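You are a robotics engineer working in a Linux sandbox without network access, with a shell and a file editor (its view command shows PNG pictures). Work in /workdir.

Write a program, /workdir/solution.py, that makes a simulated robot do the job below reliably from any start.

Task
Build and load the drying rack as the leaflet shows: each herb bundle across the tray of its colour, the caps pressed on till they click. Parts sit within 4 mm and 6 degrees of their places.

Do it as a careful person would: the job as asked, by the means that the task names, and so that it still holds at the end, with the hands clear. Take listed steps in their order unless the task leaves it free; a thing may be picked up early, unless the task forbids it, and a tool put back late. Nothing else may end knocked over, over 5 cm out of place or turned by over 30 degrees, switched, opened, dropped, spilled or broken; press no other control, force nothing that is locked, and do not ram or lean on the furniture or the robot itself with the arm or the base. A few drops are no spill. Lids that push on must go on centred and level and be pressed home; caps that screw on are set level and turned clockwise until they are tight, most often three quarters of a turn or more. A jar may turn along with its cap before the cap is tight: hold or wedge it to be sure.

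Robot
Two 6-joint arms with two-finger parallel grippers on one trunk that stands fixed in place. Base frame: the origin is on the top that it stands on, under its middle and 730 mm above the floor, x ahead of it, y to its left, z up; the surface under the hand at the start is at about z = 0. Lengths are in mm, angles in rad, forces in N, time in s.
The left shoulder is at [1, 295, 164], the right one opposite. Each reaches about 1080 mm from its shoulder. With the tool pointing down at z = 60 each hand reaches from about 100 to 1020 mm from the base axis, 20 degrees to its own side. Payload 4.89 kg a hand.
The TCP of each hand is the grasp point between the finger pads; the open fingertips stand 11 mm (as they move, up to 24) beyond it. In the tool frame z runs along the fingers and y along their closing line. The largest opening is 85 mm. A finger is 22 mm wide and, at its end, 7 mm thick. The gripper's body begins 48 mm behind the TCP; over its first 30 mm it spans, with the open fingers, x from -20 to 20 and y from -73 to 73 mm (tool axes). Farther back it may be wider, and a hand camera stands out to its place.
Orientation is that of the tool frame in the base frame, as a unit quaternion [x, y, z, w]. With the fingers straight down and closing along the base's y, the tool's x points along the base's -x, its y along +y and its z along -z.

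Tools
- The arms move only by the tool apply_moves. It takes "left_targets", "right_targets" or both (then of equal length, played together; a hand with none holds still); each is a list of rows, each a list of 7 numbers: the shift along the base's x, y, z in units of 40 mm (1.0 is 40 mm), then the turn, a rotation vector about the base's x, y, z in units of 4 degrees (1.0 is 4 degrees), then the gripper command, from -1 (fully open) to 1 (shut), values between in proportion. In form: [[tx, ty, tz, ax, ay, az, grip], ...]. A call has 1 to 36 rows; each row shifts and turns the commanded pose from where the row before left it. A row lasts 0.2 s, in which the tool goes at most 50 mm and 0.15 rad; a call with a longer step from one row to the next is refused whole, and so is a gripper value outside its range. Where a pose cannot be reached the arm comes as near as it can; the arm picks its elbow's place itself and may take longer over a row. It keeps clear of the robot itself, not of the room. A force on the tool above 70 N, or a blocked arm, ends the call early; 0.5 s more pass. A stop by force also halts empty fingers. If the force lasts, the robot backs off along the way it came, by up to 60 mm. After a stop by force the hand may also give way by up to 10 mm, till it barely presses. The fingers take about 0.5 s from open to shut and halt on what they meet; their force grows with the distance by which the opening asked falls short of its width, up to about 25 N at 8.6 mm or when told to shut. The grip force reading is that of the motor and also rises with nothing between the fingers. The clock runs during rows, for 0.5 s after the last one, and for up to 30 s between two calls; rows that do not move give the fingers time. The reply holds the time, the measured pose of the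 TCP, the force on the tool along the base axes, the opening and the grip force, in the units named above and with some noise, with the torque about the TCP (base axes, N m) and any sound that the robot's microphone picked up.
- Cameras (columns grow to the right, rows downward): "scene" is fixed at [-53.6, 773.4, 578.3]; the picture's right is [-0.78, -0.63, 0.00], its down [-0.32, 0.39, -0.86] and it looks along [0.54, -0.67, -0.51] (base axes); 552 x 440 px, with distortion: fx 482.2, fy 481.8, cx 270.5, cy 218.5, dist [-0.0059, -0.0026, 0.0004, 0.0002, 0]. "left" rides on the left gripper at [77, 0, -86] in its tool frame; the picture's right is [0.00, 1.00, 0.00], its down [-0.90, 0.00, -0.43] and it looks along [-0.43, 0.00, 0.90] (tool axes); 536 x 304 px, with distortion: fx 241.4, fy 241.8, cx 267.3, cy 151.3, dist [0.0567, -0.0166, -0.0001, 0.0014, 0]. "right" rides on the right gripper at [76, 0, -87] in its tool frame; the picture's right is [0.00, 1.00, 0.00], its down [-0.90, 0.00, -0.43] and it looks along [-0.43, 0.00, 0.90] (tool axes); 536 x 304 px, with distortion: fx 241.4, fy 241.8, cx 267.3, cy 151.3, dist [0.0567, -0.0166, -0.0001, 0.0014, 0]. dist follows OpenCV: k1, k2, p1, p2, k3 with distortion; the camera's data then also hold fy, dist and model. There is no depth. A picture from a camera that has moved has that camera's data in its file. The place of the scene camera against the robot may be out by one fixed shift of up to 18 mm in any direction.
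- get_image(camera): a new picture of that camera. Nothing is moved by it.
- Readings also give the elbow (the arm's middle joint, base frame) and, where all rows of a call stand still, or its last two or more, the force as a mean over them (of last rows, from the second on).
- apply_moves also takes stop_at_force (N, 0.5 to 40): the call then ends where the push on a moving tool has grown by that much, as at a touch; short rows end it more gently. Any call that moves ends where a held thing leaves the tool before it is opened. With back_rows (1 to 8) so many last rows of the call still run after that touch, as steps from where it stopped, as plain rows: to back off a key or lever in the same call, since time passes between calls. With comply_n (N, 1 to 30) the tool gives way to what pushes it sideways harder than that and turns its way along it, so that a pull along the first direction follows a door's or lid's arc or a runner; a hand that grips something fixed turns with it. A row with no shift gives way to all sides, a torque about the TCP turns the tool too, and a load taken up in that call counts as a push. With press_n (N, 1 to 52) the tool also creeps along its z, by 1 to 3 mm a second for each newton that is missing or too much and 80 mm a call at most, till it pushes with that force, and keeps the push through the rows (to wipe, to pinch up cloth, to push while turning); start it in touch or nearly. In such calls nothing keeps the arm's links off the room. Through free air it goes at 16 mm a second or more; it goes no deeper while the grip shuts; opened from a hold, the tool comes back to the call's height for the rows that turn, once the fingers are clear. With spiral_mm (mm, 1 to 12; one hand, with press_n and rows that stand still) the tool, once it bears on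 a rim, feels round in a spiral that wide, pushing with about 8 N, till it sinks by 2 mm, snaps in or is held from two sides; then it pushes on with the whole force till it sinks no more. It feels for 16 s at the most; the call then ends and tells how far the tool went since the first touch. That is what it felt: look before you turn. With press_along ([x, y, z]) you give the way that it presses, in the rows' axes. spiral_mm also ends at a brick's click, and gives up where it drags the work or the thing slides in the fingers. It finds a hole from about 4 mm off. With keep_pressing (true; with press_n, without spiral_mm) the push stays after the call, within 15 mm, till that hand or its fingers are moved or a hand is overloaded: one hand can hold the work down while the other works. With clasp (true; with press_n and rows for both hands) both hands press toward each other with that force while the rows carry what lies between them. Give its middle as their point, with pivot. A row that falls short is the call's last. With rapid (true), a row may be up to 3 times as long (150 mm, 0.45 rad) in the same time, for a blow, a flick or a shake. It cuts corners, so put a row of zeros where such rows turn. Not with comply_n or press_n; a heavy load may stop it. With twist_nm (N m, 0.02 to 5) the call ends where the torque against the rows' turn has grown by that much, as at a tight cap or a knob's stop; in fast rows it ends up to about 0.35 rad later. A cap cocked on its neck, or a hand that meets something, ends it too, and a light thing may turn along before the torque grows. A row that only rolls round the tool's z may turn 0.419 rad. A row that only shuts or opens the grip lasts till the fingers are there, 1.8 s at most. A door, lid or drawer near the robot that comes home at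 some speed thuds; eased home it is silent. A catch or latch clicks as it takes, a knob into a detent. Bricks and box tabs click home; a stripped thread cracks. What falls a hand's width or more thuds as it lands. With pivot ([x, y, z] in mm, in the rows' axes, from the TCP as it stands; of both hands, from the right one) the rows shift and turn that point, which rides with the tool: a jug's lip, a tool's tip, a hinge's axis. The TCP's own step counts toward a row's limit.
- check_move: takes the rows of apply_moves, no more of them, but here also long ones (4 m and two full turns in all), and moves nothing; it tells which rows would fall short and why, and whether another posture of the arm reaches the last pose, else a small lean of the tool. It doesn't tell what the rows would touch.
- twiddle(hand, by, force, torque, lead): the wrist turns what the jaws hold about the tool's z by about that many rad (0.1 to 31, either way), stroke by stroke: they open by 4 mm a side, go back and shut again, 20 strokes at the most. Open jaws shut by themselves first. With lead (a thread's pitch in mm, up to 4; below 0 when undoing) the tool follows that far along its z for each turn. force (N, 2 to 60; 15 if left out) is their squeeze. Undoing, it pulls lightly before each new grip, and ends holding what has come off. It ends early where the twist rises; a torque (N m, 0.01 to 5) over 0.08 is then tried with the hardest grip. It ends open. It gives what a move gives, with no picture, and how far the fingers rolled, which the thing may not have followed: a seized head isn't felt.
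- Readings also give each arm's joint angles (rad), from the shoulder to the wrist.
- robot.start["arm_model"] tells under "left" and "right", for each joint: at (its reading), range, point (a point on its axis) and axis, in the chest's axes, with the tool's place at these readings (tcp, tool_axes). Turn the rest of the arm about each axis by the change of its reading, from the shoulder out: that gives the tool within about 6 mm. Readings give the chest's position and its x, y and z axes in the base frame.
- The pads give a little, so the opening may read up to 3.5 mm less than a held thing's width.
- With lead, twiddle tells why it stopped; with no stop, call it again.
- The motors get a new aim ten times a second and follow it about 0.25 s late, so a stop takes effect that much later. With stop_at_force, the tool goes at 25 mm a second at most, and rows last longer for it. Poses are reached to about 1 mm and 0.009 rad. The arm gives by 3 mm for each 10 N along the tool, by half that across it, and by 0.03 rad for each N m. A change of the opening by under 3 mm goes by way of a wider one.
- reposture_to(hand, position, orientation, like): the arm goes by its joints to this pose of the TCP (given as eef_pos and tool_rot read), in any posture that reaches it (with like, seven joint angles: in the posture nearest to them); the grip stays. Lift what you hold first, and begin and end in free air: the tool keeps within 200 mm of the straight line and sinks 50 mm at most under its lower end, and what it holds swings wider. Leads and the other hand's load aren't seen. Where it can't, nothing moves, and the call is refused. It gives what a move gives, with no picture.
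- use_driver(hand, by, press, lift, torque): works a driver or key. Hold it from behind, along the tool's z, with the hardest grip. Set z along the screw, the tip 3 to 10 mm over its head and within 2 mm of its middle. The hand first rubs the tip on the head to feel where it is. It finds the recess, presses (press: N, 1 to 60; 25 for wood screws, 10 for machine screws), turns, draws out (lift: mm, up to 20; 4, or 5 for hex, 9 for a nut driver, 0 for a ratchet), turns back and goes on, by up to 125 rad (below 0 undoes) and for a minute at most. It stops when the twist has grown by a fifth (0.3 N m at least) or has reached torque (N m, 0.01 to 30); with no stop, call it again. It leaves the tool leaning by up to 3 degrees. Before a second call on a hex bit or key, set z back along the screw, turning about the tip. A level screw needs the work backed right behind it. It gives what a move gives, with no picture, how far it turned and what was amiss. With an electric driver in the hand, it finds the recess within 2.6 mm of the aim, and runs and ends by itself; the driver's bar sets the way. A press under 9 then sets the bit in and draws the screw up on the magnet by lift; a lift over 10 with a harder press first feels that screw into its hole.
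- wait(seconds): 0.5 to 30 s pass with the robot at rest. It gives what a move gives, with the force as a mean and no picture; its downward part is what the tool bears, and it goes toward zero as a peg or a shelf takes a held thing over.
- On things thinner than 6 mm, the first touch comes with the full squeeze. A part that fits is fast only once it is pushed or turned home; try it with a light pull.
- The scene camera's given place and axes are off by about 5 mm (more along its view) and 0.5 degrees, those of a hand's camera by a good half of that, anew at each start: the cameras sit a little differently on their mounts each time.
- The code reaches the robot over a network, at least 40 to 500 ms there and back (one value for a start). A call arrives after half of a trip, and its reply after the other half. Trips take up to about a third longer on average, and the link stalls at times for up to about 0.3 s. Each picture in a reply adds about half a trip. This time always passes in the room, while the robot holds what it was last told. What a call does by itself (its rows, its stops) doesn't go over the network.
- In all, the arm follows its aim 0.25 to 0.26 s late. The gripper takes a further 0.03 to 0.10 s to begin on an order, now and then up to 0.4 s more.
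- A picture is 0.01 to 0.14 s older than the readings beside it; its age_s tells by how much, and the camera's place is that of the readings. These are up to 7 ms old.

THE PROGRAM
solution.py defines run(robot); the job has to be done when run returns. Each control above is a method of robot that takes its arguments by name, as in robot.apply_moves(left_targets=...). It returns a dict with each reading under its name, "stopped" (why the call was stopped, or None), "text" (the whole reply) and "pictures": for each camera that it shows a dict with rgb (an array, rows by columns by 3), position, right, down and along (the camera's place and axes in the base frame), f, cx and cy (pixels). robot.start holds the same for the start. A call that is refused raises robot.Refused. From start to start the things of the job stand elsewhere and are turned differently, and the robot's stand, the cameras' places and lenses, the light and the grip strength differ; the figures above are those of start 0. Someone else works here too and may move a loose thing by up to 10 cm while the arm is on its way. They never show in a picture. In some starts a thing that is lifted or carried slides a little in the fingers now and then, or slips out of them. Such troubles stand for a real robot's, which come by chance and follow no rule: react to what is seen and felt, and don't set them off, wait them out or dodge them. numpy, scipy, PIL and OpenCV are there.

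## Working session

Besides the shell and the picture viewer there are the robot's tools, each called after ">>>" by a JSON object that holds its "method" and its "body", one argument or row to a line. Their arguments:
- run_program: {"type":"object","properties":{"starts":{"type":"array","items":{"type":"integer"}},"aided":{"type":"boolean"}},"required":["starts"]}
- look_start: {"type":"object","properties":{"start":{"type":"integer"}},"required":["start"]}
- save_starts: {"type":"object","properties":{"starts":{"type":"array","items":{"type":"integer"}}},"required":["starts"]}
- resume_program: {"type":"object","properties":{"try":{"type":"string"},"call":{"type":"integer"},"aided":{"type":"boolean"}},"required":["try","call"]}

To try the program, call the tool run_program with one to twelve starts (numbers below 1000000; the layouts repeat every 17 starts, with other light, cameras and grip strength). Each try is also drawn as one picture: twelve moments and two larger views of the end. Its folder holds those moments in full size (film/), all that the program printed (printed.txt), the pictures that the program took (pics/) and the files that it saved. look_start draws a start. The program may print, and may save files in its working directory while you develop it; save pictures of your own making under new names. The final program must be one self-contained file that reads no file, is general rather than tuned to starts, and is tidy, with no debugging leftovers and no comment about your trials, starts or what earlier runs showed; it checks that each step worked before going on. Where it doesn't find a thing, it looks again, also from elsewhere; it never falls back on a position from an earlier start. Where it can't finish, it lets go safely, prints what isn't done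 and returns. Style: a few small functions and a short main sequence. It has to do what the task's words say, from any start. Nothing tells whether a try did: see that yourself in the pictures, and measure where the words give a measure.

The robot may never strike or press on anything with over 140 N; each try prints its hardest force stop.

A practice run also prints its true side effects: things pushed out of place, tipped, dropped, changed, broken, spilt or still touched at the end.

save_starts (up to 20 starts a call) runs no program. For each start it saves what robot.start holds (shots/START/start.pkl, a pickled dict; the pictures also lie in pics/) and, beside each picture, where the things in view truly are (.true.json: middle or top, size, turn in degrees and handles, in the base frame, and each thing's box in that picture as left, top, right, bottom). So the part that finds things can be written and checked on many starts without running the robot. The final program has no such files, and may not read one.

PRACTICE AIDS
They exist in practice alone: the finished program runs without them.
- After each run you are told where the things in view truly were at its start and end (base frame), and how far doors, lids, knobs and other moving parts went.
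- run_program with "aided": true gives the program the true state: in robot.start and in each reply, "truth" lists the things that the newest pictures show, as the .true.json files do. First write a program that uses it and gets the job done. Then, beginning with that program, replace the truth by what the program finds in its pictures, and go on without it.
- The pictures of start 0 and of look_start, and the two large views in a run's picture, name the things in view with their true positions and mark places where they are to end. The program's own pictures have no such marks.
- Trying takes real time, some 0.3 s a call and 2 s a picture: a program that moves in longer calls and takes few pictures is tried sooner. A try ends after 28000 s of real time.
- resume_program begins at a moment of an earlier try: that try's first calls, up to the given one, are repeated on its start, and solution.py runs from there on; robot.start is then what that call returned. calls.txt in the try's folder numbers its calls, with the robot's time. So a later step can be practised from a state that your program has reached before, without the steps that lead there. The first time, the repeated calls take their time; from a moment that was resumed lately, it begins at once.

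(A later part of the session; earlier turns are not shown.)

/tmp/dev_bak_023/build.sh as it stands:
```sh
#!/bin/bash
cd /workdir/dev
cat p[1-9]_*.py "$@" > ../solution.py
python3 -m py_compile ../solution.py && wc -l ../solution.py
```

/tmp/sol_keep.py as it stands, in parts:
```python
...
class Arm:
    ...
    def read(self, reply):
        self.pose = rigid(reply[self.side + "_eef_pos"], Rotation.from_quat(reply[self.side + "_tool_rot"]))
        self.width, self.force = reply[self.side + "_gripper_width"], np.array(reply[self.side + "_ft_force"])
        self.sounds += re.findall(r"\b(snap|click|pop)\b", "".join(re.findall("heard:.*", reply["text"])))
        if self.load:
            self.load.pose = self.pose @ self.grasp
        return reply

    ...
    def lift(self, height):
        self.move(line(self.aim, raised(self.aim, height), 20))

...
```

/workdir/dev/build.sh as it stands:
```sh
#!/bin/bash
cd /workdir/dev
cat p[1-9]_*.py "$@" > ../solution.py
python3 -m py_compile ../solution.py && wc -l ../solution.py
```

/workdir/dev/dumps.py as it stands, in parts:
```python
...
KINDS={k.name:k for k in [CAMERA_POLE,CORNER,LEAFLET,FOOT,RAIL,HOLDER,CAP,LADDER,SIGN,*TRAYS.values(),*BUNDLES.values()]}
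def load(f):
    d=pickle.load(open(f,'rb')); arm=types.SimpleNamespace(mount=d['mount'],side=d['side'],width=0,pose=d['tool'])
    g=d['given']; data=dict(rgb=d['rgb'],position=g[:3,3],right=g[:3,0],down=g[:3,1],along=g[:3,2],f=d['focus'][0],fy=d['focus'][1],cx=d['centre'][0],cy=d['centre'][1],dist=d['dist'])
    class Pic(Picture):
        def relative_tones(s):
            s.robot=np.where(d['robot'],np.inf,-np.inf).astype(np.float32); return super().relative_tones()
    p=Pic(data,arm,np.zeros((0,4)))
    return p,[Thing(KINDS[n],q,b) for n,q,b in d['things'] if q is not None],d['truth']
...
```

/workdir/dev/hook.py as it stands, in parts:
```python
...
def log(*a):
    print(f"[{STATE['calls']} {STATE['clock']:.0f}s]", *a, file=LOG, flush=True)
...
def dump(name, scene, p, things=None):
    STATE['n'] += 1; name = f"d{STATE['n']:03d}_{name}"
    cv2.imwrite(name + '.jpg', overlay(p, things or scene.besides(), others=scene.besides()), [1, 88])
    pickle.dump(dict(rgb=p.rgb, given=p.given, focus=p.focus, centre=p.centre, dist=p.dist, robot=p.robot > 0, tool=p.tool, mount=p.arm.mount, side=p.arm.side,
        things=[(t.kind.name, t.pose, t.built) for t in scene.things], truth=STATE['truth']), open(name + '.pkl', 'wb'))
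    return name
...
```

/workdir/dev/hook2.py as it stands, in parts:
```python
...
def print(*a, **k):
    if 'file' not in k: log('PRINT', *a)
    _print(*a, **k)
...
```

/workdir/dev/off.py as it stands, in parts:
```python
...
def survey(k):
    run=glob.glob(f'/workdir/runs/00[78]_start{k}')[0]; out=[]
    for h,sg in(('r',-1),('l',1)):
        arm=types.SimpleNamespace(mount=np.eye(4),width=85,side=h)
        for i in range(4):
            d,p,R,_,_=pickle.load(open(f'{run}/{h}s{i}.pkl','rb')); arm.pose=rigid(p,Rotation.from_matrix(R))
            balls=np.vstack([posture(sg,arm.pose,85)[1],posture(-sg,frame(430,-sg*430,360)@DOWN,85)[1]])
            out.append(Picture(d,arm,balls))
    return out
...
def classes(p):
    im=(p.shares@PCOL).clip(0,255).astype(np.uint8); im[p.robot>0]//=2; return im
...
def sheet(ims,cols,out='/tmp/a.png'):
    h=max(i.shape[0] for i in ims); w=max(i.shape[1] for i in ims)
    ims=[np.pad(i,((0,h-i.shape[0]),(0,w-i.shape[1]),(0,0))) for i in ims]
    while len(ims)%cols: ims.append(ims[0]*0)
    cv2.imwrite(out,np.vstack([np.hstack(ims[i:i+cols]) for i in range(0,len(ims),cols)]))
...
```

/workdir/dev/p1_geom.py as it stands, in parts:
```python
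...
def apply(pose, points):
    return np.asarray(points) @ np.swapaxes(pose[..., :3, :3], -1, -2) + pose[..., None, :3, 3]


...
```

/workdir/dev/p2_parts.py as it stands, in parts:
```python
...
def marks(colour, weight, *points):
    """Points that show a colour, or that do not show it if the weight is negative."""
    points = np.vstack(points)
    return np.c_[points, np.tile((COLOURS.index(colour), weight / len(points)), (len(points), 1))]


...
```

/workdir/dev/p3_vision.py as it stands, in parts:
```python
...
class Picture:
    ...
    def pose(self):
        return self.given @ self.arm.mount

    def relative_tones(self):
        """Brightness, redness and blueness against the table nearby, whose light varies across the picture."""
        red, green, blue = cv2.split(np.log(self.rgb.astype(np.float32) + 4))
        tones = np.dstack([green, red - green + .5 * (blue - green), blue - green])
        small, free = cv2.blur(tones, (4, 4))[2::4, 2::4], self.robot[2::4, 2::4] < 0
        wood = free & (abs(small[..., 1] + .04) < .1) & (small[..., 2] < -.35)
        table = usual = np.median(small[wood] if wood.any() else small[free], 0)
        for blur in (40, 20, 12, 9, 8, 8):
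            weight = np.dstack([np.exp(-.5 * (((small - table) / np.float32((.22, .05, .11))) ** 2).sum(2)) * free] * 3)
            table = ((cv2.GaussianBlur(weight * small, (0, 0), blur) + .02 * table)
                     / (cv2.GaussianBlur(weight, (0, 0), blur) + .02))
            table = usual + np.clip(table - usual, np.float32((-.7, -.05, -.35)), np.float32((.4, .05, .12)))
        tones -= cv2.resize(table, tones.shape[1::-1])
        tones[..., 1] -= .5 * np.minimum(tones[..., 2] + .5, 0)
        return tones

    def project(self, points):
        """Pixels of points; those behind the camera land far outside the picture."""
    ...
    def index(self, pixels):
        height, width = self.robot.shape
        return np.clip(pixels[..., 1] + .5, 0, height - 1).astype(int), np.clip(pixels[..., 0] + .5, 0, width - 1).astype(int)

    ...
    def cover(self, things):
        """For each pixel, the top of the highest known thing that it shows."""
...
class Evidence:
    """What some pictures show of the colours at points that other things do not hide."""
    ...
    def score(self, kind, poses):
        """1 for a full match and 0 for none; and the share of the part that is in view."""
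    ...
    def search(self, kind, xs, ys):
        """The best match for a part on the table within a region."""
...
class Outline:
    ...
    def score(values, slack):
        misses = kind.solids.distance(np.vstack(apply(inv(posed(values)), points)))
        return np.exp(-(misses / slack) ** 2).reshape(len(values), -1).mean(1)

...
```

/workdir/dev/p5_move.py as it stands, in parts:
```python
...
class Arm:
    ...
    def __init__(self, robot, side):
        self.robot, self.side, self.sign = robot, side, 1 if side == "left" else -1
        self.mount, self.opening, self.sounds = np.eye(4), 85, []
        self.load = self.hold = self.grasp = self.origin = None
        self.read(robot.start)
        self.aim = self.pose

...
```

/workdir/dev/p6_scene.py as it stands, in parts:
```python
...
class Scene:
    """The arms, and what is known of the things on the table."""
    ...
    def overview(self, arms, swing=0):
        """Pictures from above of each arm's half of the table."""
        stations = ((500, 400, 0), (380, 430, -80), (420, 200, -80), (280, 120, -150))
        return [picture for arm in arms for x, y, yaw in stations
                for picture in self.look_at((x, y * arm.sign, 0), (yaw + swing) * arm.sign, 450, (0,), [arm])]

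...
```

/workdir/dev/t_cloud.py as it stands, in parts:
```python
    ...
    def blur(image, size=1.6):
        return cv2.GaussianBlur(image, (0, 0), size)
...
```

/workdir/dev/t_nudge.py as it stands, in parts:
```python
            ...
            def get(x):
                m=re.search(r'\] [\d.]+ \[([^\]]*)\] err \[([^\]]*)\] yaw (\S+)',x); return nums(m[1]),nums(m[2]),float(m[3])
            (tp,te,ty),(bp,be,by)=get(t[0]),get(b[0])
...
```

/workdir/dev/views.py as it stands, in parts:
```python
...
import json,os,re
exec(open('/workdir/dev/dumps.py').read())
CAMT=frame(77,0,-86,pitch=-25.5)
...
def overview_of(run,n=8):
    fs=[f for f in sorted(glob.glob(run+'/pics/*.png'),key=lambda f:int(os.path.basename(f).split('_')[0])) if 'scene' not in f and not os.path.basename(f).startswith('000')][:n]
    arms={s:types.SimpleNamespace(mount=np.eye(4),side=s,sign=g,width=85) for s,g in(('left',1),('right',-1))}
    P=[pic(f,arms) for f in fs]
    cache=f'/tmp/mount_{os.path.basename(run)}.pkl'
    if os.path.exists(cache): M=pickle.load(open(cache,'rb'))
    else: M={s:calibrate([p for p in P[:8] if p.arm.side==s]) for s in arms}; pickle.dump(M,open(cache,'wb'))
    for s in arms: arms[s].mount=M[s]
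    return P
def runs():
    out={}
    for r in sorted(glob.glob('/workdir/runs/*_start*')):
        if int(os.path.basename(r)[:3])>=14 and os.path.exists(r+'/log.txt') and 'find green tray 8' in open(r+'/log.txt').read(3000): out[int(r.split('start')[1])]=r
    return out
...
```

View /tmp/m.png

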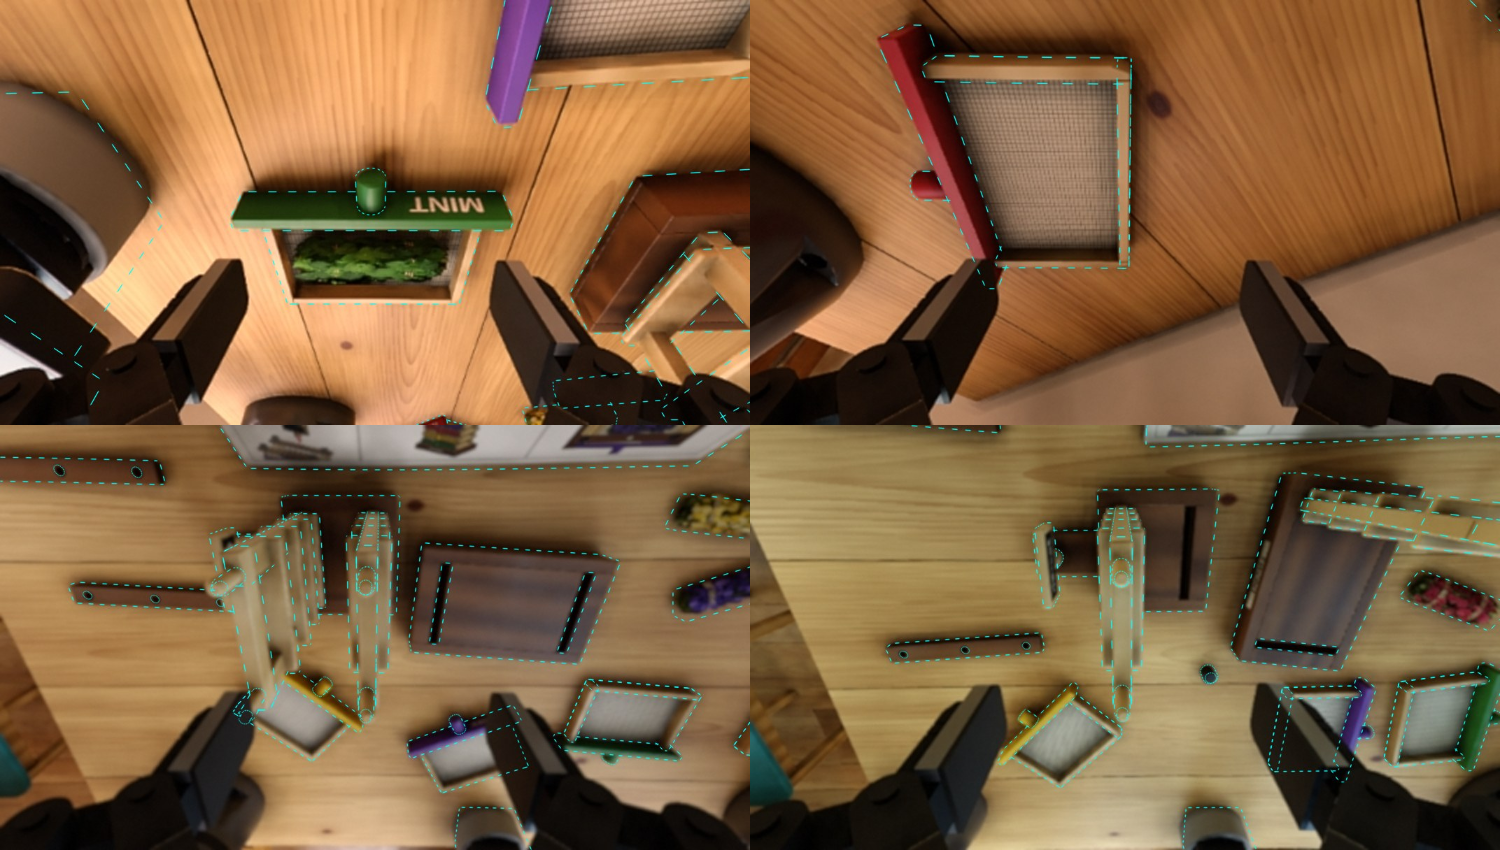

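```bash
cd /workdir/dev; export OMP_NUM_THREADS=1 OPENBLAS_NUM_THREADS=1; cat > /tmp/t5.py <<'E'
exec(open('/workdir/dev/views.py').read())
np.set_printoptions(precision=2)
R=runs(); out=[]
for k,run in R.items():
    row=[]
    for side in 'right','left':
        A=[]
        for f in sorted(glob.glob(run+f'/pics/*_{side}.png'))[1::3]:
            rgb=cv2.imread(f)[...,::-1]; red,green,blue=cv2.split(np.log(rgb.astype(np.float32)+4)); t=cv2.blur(np.dstack([green,red-green+.5*(blue-green),blue-green]),(4,4))[2::4,2::4].reshape(-1,3)
            w=(abs(t[:,1])<.25)&(t[:,2]<-.3)&(t[:,0]>4.2)
            if w.mean()>.3: A.append(np.median(t[w],0))
        A=np.array(A); row.append(f"red {np.percentile(A[:,1],[0,50,100])} blue {np.percentile(A[:,2],[0,50,100])}"); out.append(np.median(A,0))
    if max(abs(o[1]+.04) for o in out[-2:])>.045 or max(o[2] for o in out[-2:])>-.5: print(k,*row)
print(np.percentile(out,[0,5,50,95,100],axis=0))
tiles=[]
for f in ('022_start30/d024_find','022_start30/d040_find'):
    p=load(f'/workdir/runs/{f}.pkl')[0]; tiles+=[p.rgb[...,::-1],classes(p)]
sheet(tiles,2,'/tmp/m.png')
E
python3 /tmp/t5.py
```

```text
11 red [-0.05 -0.04 -0.03] blue [-0.67 -0.54 -0.46] red [-0.07 -0.05 -0.04] blue [-0.51 -0.48 -0.42]
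3 red [-0.01 -0.    0.02] blue [-0.57 -0.47 -0.4 ] red [-0.02 -0.01  0.01] blue [-0.52 -0.47 -0.4 ]
4 red [-0.13 -0.1  -0.08] blue [-0.57 -0.48 -0.4 ] red [-0.09 -0.08 -0.07] blue [-0.52 -0.48 -0.42]
10 red [-0.01  0.02  0.05] blue [-0.77 -0.62 -0.51] red [-0.01  0.01  0.02] blue [-0.67 -0.59 -0.54]
12 red [-0.05 -0.04 -0.02] blue [-0.57 -0.49 -0.41] red [-0.01 -0.    0.02] blue [-0.54 -0.51 -0.43]
14 red [-0.09 -0.07 -0.06] blue [-0.59 -0.53 -0.44] red [-0.08 -0.07 -0.06] blue [-0.53 -0.49 -0.49]
15 red [-0.04 -0.03 -0.01] blue [-0.68 -0.49 -0.44] red [-0.05 -0.02 -0.  ] blue [-0.62 -0.52 -0.41]
16 red [-0.12 -0.09 -0.06] blue [-0.61 -0.55 -0.41] red [-0.07 -0.05 -0.04] blue [-0.55 -0.48 -0.43]
21 red [-0.04 -0.02 -0.  ] blue [-0.6  -0.53 -0.41] red [-0.09 -0.07 -0.07] blue [-0.49 -0.45 -0.38]
5 red [-0.02 -0.01  0.01] blue [-0.58 -0.44 -0.39] red [-0.01 -0.    0.02] blue [-0.52 -0.48 -0.42]
6 red [-0.07 -0.05 -0.04] blue [-0.6  -0.5  -0.47] red [-0.05 -0.04 -0.02] blue [-0.5  -0.47 -0.44]
7 red [-0.04 -0.02  0.01] blue [-0.58 -0.5  -0.4 ] red [-0.04 -0.03  0.  ] blue [-0.54 -0.49 -0.42]
8 red [-0.02 -0.01  0.  ] blue [-0.59 -0.49 -0.42] red [-0.04 -0.03 -0.01] blue [-0.52 -0.48 -0.44]
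9 red [-0.13 -0.05 -0.04] blue [-0.74 -0.54 -0.47] red [-0.06 -0.05 -0.03] blue [-0.5  -0.46 -0.41]
17 red [-0.03 -0.02  0.01] blue [-0.52 -0.48 -0.44] red [-0.06 -0.04 -0.01] blue [-0.63 -0.51 -0.47]
19 red [0.02 0.03 0.06] blue [-0.58 -0.52 -0.44] red [0.02 0.03 0.05] blue [-0.53 -0.46 -0.41]
23 red [-0.05 -0.04 -0.03] blue [-0.61 -0.47 -0.42] red [0.   0.01 0.02] blue [-0.58 -0.5  -0.46]
27 red [-0.08 -0.07 -0.06] blue [-0.54 -0.44 -0.4 ] red [-0.08 -0.08 -0.07] blue [-0.49 -0.47 -0.41]
28 red [-0.05 -0.04 -0.02] blue [-0.6  -0.5  -0.43] red [-0.06 -0.04 -0.03] blue [-0.57 -0.52 -0.45]
30 red [0.08 0.1  0.13] blue [-0.66 -0.59 -0.4 ] red [-0.05 -0.04 -0.02] blue [-0.54 -0.5  -0.46]
31 red [-0.08 -0.07 -0.05] blue [-0.54 -0.48 -0.4 ] red [-0.09 -0.07 -0.05] blue [-0.54 -0.5  -0.38]
32 red [-0.03 -0.01  0.  ] blue [-0.61 -0.46 -0.4 ] red [-0.02 -0.02  0.01] blue [-0.54 -0.49 -0.41]
33 red [-0.06 -0.04 -0.03] blue [-0.63 -0.53 -0.43] red [-0.07 -0.06 -0.04] blue [-0.53 -0.48 -0.43]
40 red [-0.04 -0.02  0.01] blue [-0.66 -0.52 -0.48] red [-0.01  0.01  0.02] blue [-0.61 -0.53 -0.45]
41 red [-0.04 -0.02 -0.01] blue [-0.61 -0.52 -0.42] red [-0.04 -0.02 -0.01] blue [-0.56 -0.46 -0.4 ]
43 red [-0.05 -0.04 -0.02] blue [-0.59 -0.54 -0.43] red [-0.04 -0.03 -0.02] blue [-0.52 -0.46 -0.43]
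44 red [-0.04 -0.04 -0.02] blue [-0.61 -0.49 -0.43] red [-0.05 -0.04 -0.02] blue [-0.55 -0.5  -0.41]
45 red [-0.1  -0.06 -0.04] blue [-0.61 -0.49 -0.39] red [-0.07 -0.05 -0.02] blue [-0.58 -0.51 -0.41]
46 red [-0.06 -0.05 -0.04] blue [-0.47 -0.44 -0.38] red [-0.09 -0.07 -0.06] blue [-0.53 -0.43 -0.38]
47 red [-0.06 -0.04 -0.03] blue [-0.59 -0.46 -0.4 ] red [-0.03 -0.02  0.01] blue [-0.54 -0.5  -0.37]
55 red [-0.07 -0.06 -0.04] blue [-0.68 -0.54 -0.43] red [-0.07 -0.06 -0.04] blue [-0.53 -0.49 -0.41]
[[ 4.67 -0.1  -0.62]
 [ 4.73 -0.08 -0.59]
 [ 4.89 -0.04 -0.5 ]
 [ 5.07  0.01 -0.45]
 [ 5.11  0.1  -0.43]]
```

View /tmp/m.png

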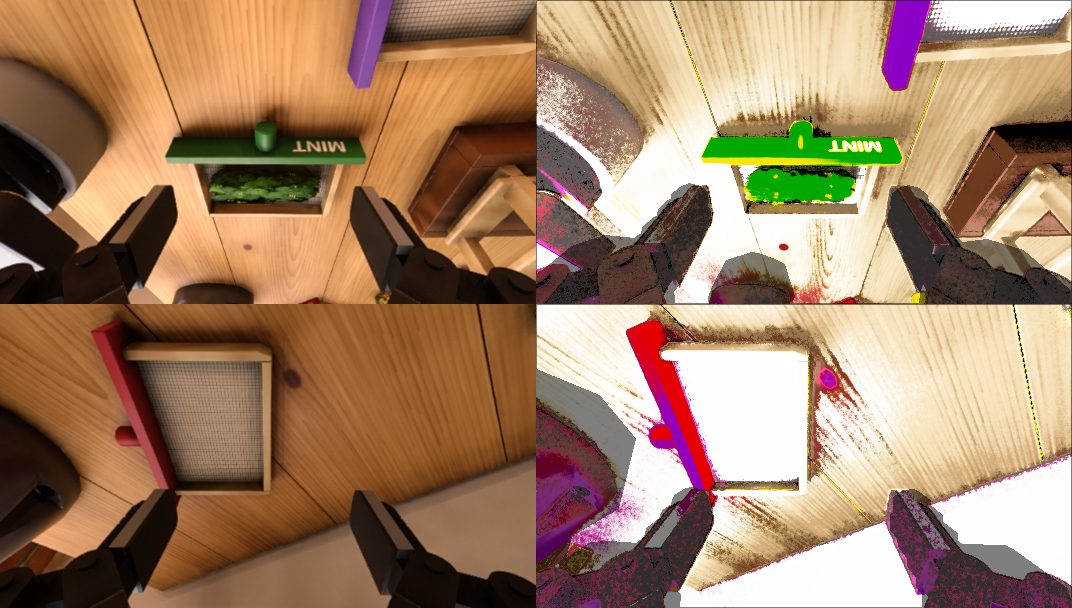

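```bash
cd /workdir/dev; export OMP_NUM_THREADS=1 OPENBLAS_NUM_THREADS=1; python3 - <<'E'
def sub(f,a,b):
    s=open(f).read(); assert s.count(a)==1,(f,a,s.count(a)); open(f,'w').write(s.replace(a,b))
sub('p3_vision.py','''        wood = free & (abs(small[..., 1] + .04) < .1) & (small[..., 2] < -.35)
''','''        wood = free & (small[..., 2] < -.33)
        self.arm.wood_reds.extend(small[wood & (small[..., 0] > 4.2)][::50, 1])
        wood &= abs(small[..., 1] - np.median(self.arm.wood_reds)) < .1
''')
sub('p5_move.py','self.mount, self.opening, self.sounds = np.eye(4), 85, []','self.mount, self.wood_reds, self.opening, self.sounds = np.eye(4), [0], 85, []')
sub('views.py','sign=g,width=85','sign=g,width=85,wood_reds=[0]')
sub('dumps.py',"width=0,","width=0,wood_reds=REDS.setdefault((f.rsplit('/',1)[0],d['side']),[0]),")
sub('dumps.py',"def load(f):","REDS={}\ndef load(f):")
sub('off.py',"width=85,","width=85,wood_reds=[0],")
E
cat > t_tones.py <<'E'
exec(open('/workdir/dev/views.py').read())
rows=[]
for run in sys.argv[2:]:
    for l in open(run+'/log.txt'):
        m=re.search(r'find (\w+ (?:tray|bundle)|foot|top rail) 1 (OK|NO) .*? err \[(.*?)\].*(d\d+_find)',l)
        if not m or norm([float(v) for v in m[3].split()])>4: continue
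        p,things,T=load(f'{run}/{m[4]}.pkl'); kind=KINDS[m[1]]; x,y=map(float,re.findall(r'\[([^\]]*)\]',l)[2].split()[:2])
        t=min([t for t in things if t.kind is kind],key=lambda t:norm(t.pose[:2,3]-(x,y))); others=[o for o in things if o is not t and not('bundle' in m[1] and 'tray' in o.kind.name)]
        p.arm.wood_reds[:]=p.arm.wood_reds[:3000]; tones=p.relative_tones(); (col,),(seen,)=Evidence([p],others).score(kind,t.pose[None])
        own=kind.marks[(kind.marks[:,3]==kind.marks[0,3])&(kind.marks[:,4]>0)]; r,c=p.index(p.project(apply(t.pose,own[:,:3]))); ok=p.cover(others)[r,c]<0
        rows.append((m[1],os.path.basename(run),m[4],col,seen,tones[r,c][ok]))
pickle.dump(rows,open(sys.argv[1],'wb'))
E
cat > tones.sh <<'E'
export OMP_NUM_THREADS=1 OPENBLAS_NUM_THREADS=1
(python3 t_tones.py /tmp/a1.pkl ../runs/022* ../runs/019*{3,5,6} & python3 t_tones.py /tmp/a2.pkl ../runs/023* ../runs/019*{2,4,7,9}; wait)
python3 - <<'P'
import pickle,numpy as np
np.set_printoptions(precision=2,suppress=True,linewidth=200)
R=pickle.load(open('/tmp/a1.pkl','rb'))+pickle.load(open('/tmp/a2.pkl','rb'))
for n in sorted({r[0] for r in R}):
    A=[r for r in R if r[0]==n and len(r[5])]; M=np.array([np.median(r[5],0) for r in A]); w=sorted(A,key=lambda r:r[3])[:3]
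    print(f'{n:17s}',len(A),'score',np.percentile([r[3] for r in A],[0,5,50]),'tones',*np.percentile(M,[1,50,99],axis=0).T,'|',*(f'{r[1][2:]} {r[3]:.2f} {np.median(r[5],0)}' for r in w[:2]))
P
E
time bash tones.sh
```

```text
chamomile bundle  67 score [0.56 0.65 0.76] tones [-0.32 -0.12  0.04] [-0.29 -0.23 -0.18] [-0.76 -0.46 -0.28] | 3_start45 0.56 [-0.05 -0.23 -0.5 ] 3_start34 0.61 [-0.04 -0.32 -0.41]
foot              16 score [0.8  0.84 0.93] tones [-0.71 -0.64 -0.49] [0.16 0.18 0.22] [0.   0.04 0.1 ] | 3_start34 0.80 [-0.49  0.15  0.01] 2_start17 0.86 [-0.56  0.17  0.04]
green tray        116 score [0.39 0.54 0.82] tones [-0.33 -0.18 -0.01] [-1.3  -1.14 -0.61] [-0.43 -0.26  0.04] | 3_start47 0.39 [-0.01 -0.49  0.08] 2_start30 0.47 [-0.04 -0.6  -0.  ]
lavender bundle   65 score [0.49 0.54 0.63] tones [-1.3  -1.01 -0.64] [0.41 0.55 0.68] [0.8  1.05 1.32] | 9_start9 0.49 [-1.22  0.63  1.2 ] 3_start55 0.53 [-0.77  0.46  0.88]
mint bundle       71 score [0.9  0.92 0.95] tones [-0.68 -0.52 -0.21] [-1.19 -1.09 -0.88] [-0.71 -0.59 -0.46] | 9_start7 0.90 [-0.32 -0.91 -0.5 ] 2_start27 0.92 [-0.37 -1.06 -0.6 ]
purple tray       102 score [0.52 0.57 0.82] tones [-0.98 -0.69 -0.39] [0.52 0.8  0.97] [0.96 1.27 1.53] | 3_start44 0.52 [-0.69  0.7   1.2 ] 3_start34 0.53 [-0.77  0.81  1.25]
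red tray          112 score [0.5  0.57 0.82] tones [-1.43 -1.11 -0.57] [0.82 1.38 1.67] [0.51 0.66 0.85] | 2_start30 0.50 [-1.32  1.51  0.69] 3_start34 0.52 [-1.35  1.61  0.71]
rose bundle       54 score [0.51 0.54 0.64] tones [-1.79 -1.46 -1.07] [0.92 1.19 1.37] [0.33 0.47 0.64] | 3_start40 0.51 [-1.91  1.23  0.41] 3_start47 0.52 [-1.02  0.84  0.33]
top rail          65 score [0.66 0.74 0.93] tones [-0.9  -0.74 -0.53] [0.14 0.21 0.25] [-0.13  0.03  0.18] | 3_start43 0.66 [-0.59  0.13 -0.16] 3_start55 0.69 [-0.56  0.15  0.04]
yellow tray       108 score [0.42 0.51 0.73] tones [-0.03  0.15  0.27] [-0.34 -0.28 -0.19] [-1.49 -1.03 -0.35] | 3_start55 0.42 [ 0.08 -0.26 -1.17] 3_start34 0.46 [ 0.1  -0.25 -0.52]
real	0m38.659s
user	1m11.891s
sys	0m1.657s
```

```bash
cd /workdir/dev; cat > exp_overview.py <<'E'

def _run(robot):
    scene = Scene(robot)
    for arm in scene.arms:
        arm.lift(380 - arm.pose[2, 3])
    scene.overview(scene.arms)
    log('find green tray 8 (overview only)')
E
./build.sh hook.py hook2.py exp_overview.py
```

```text
1839 ../solution.py
```

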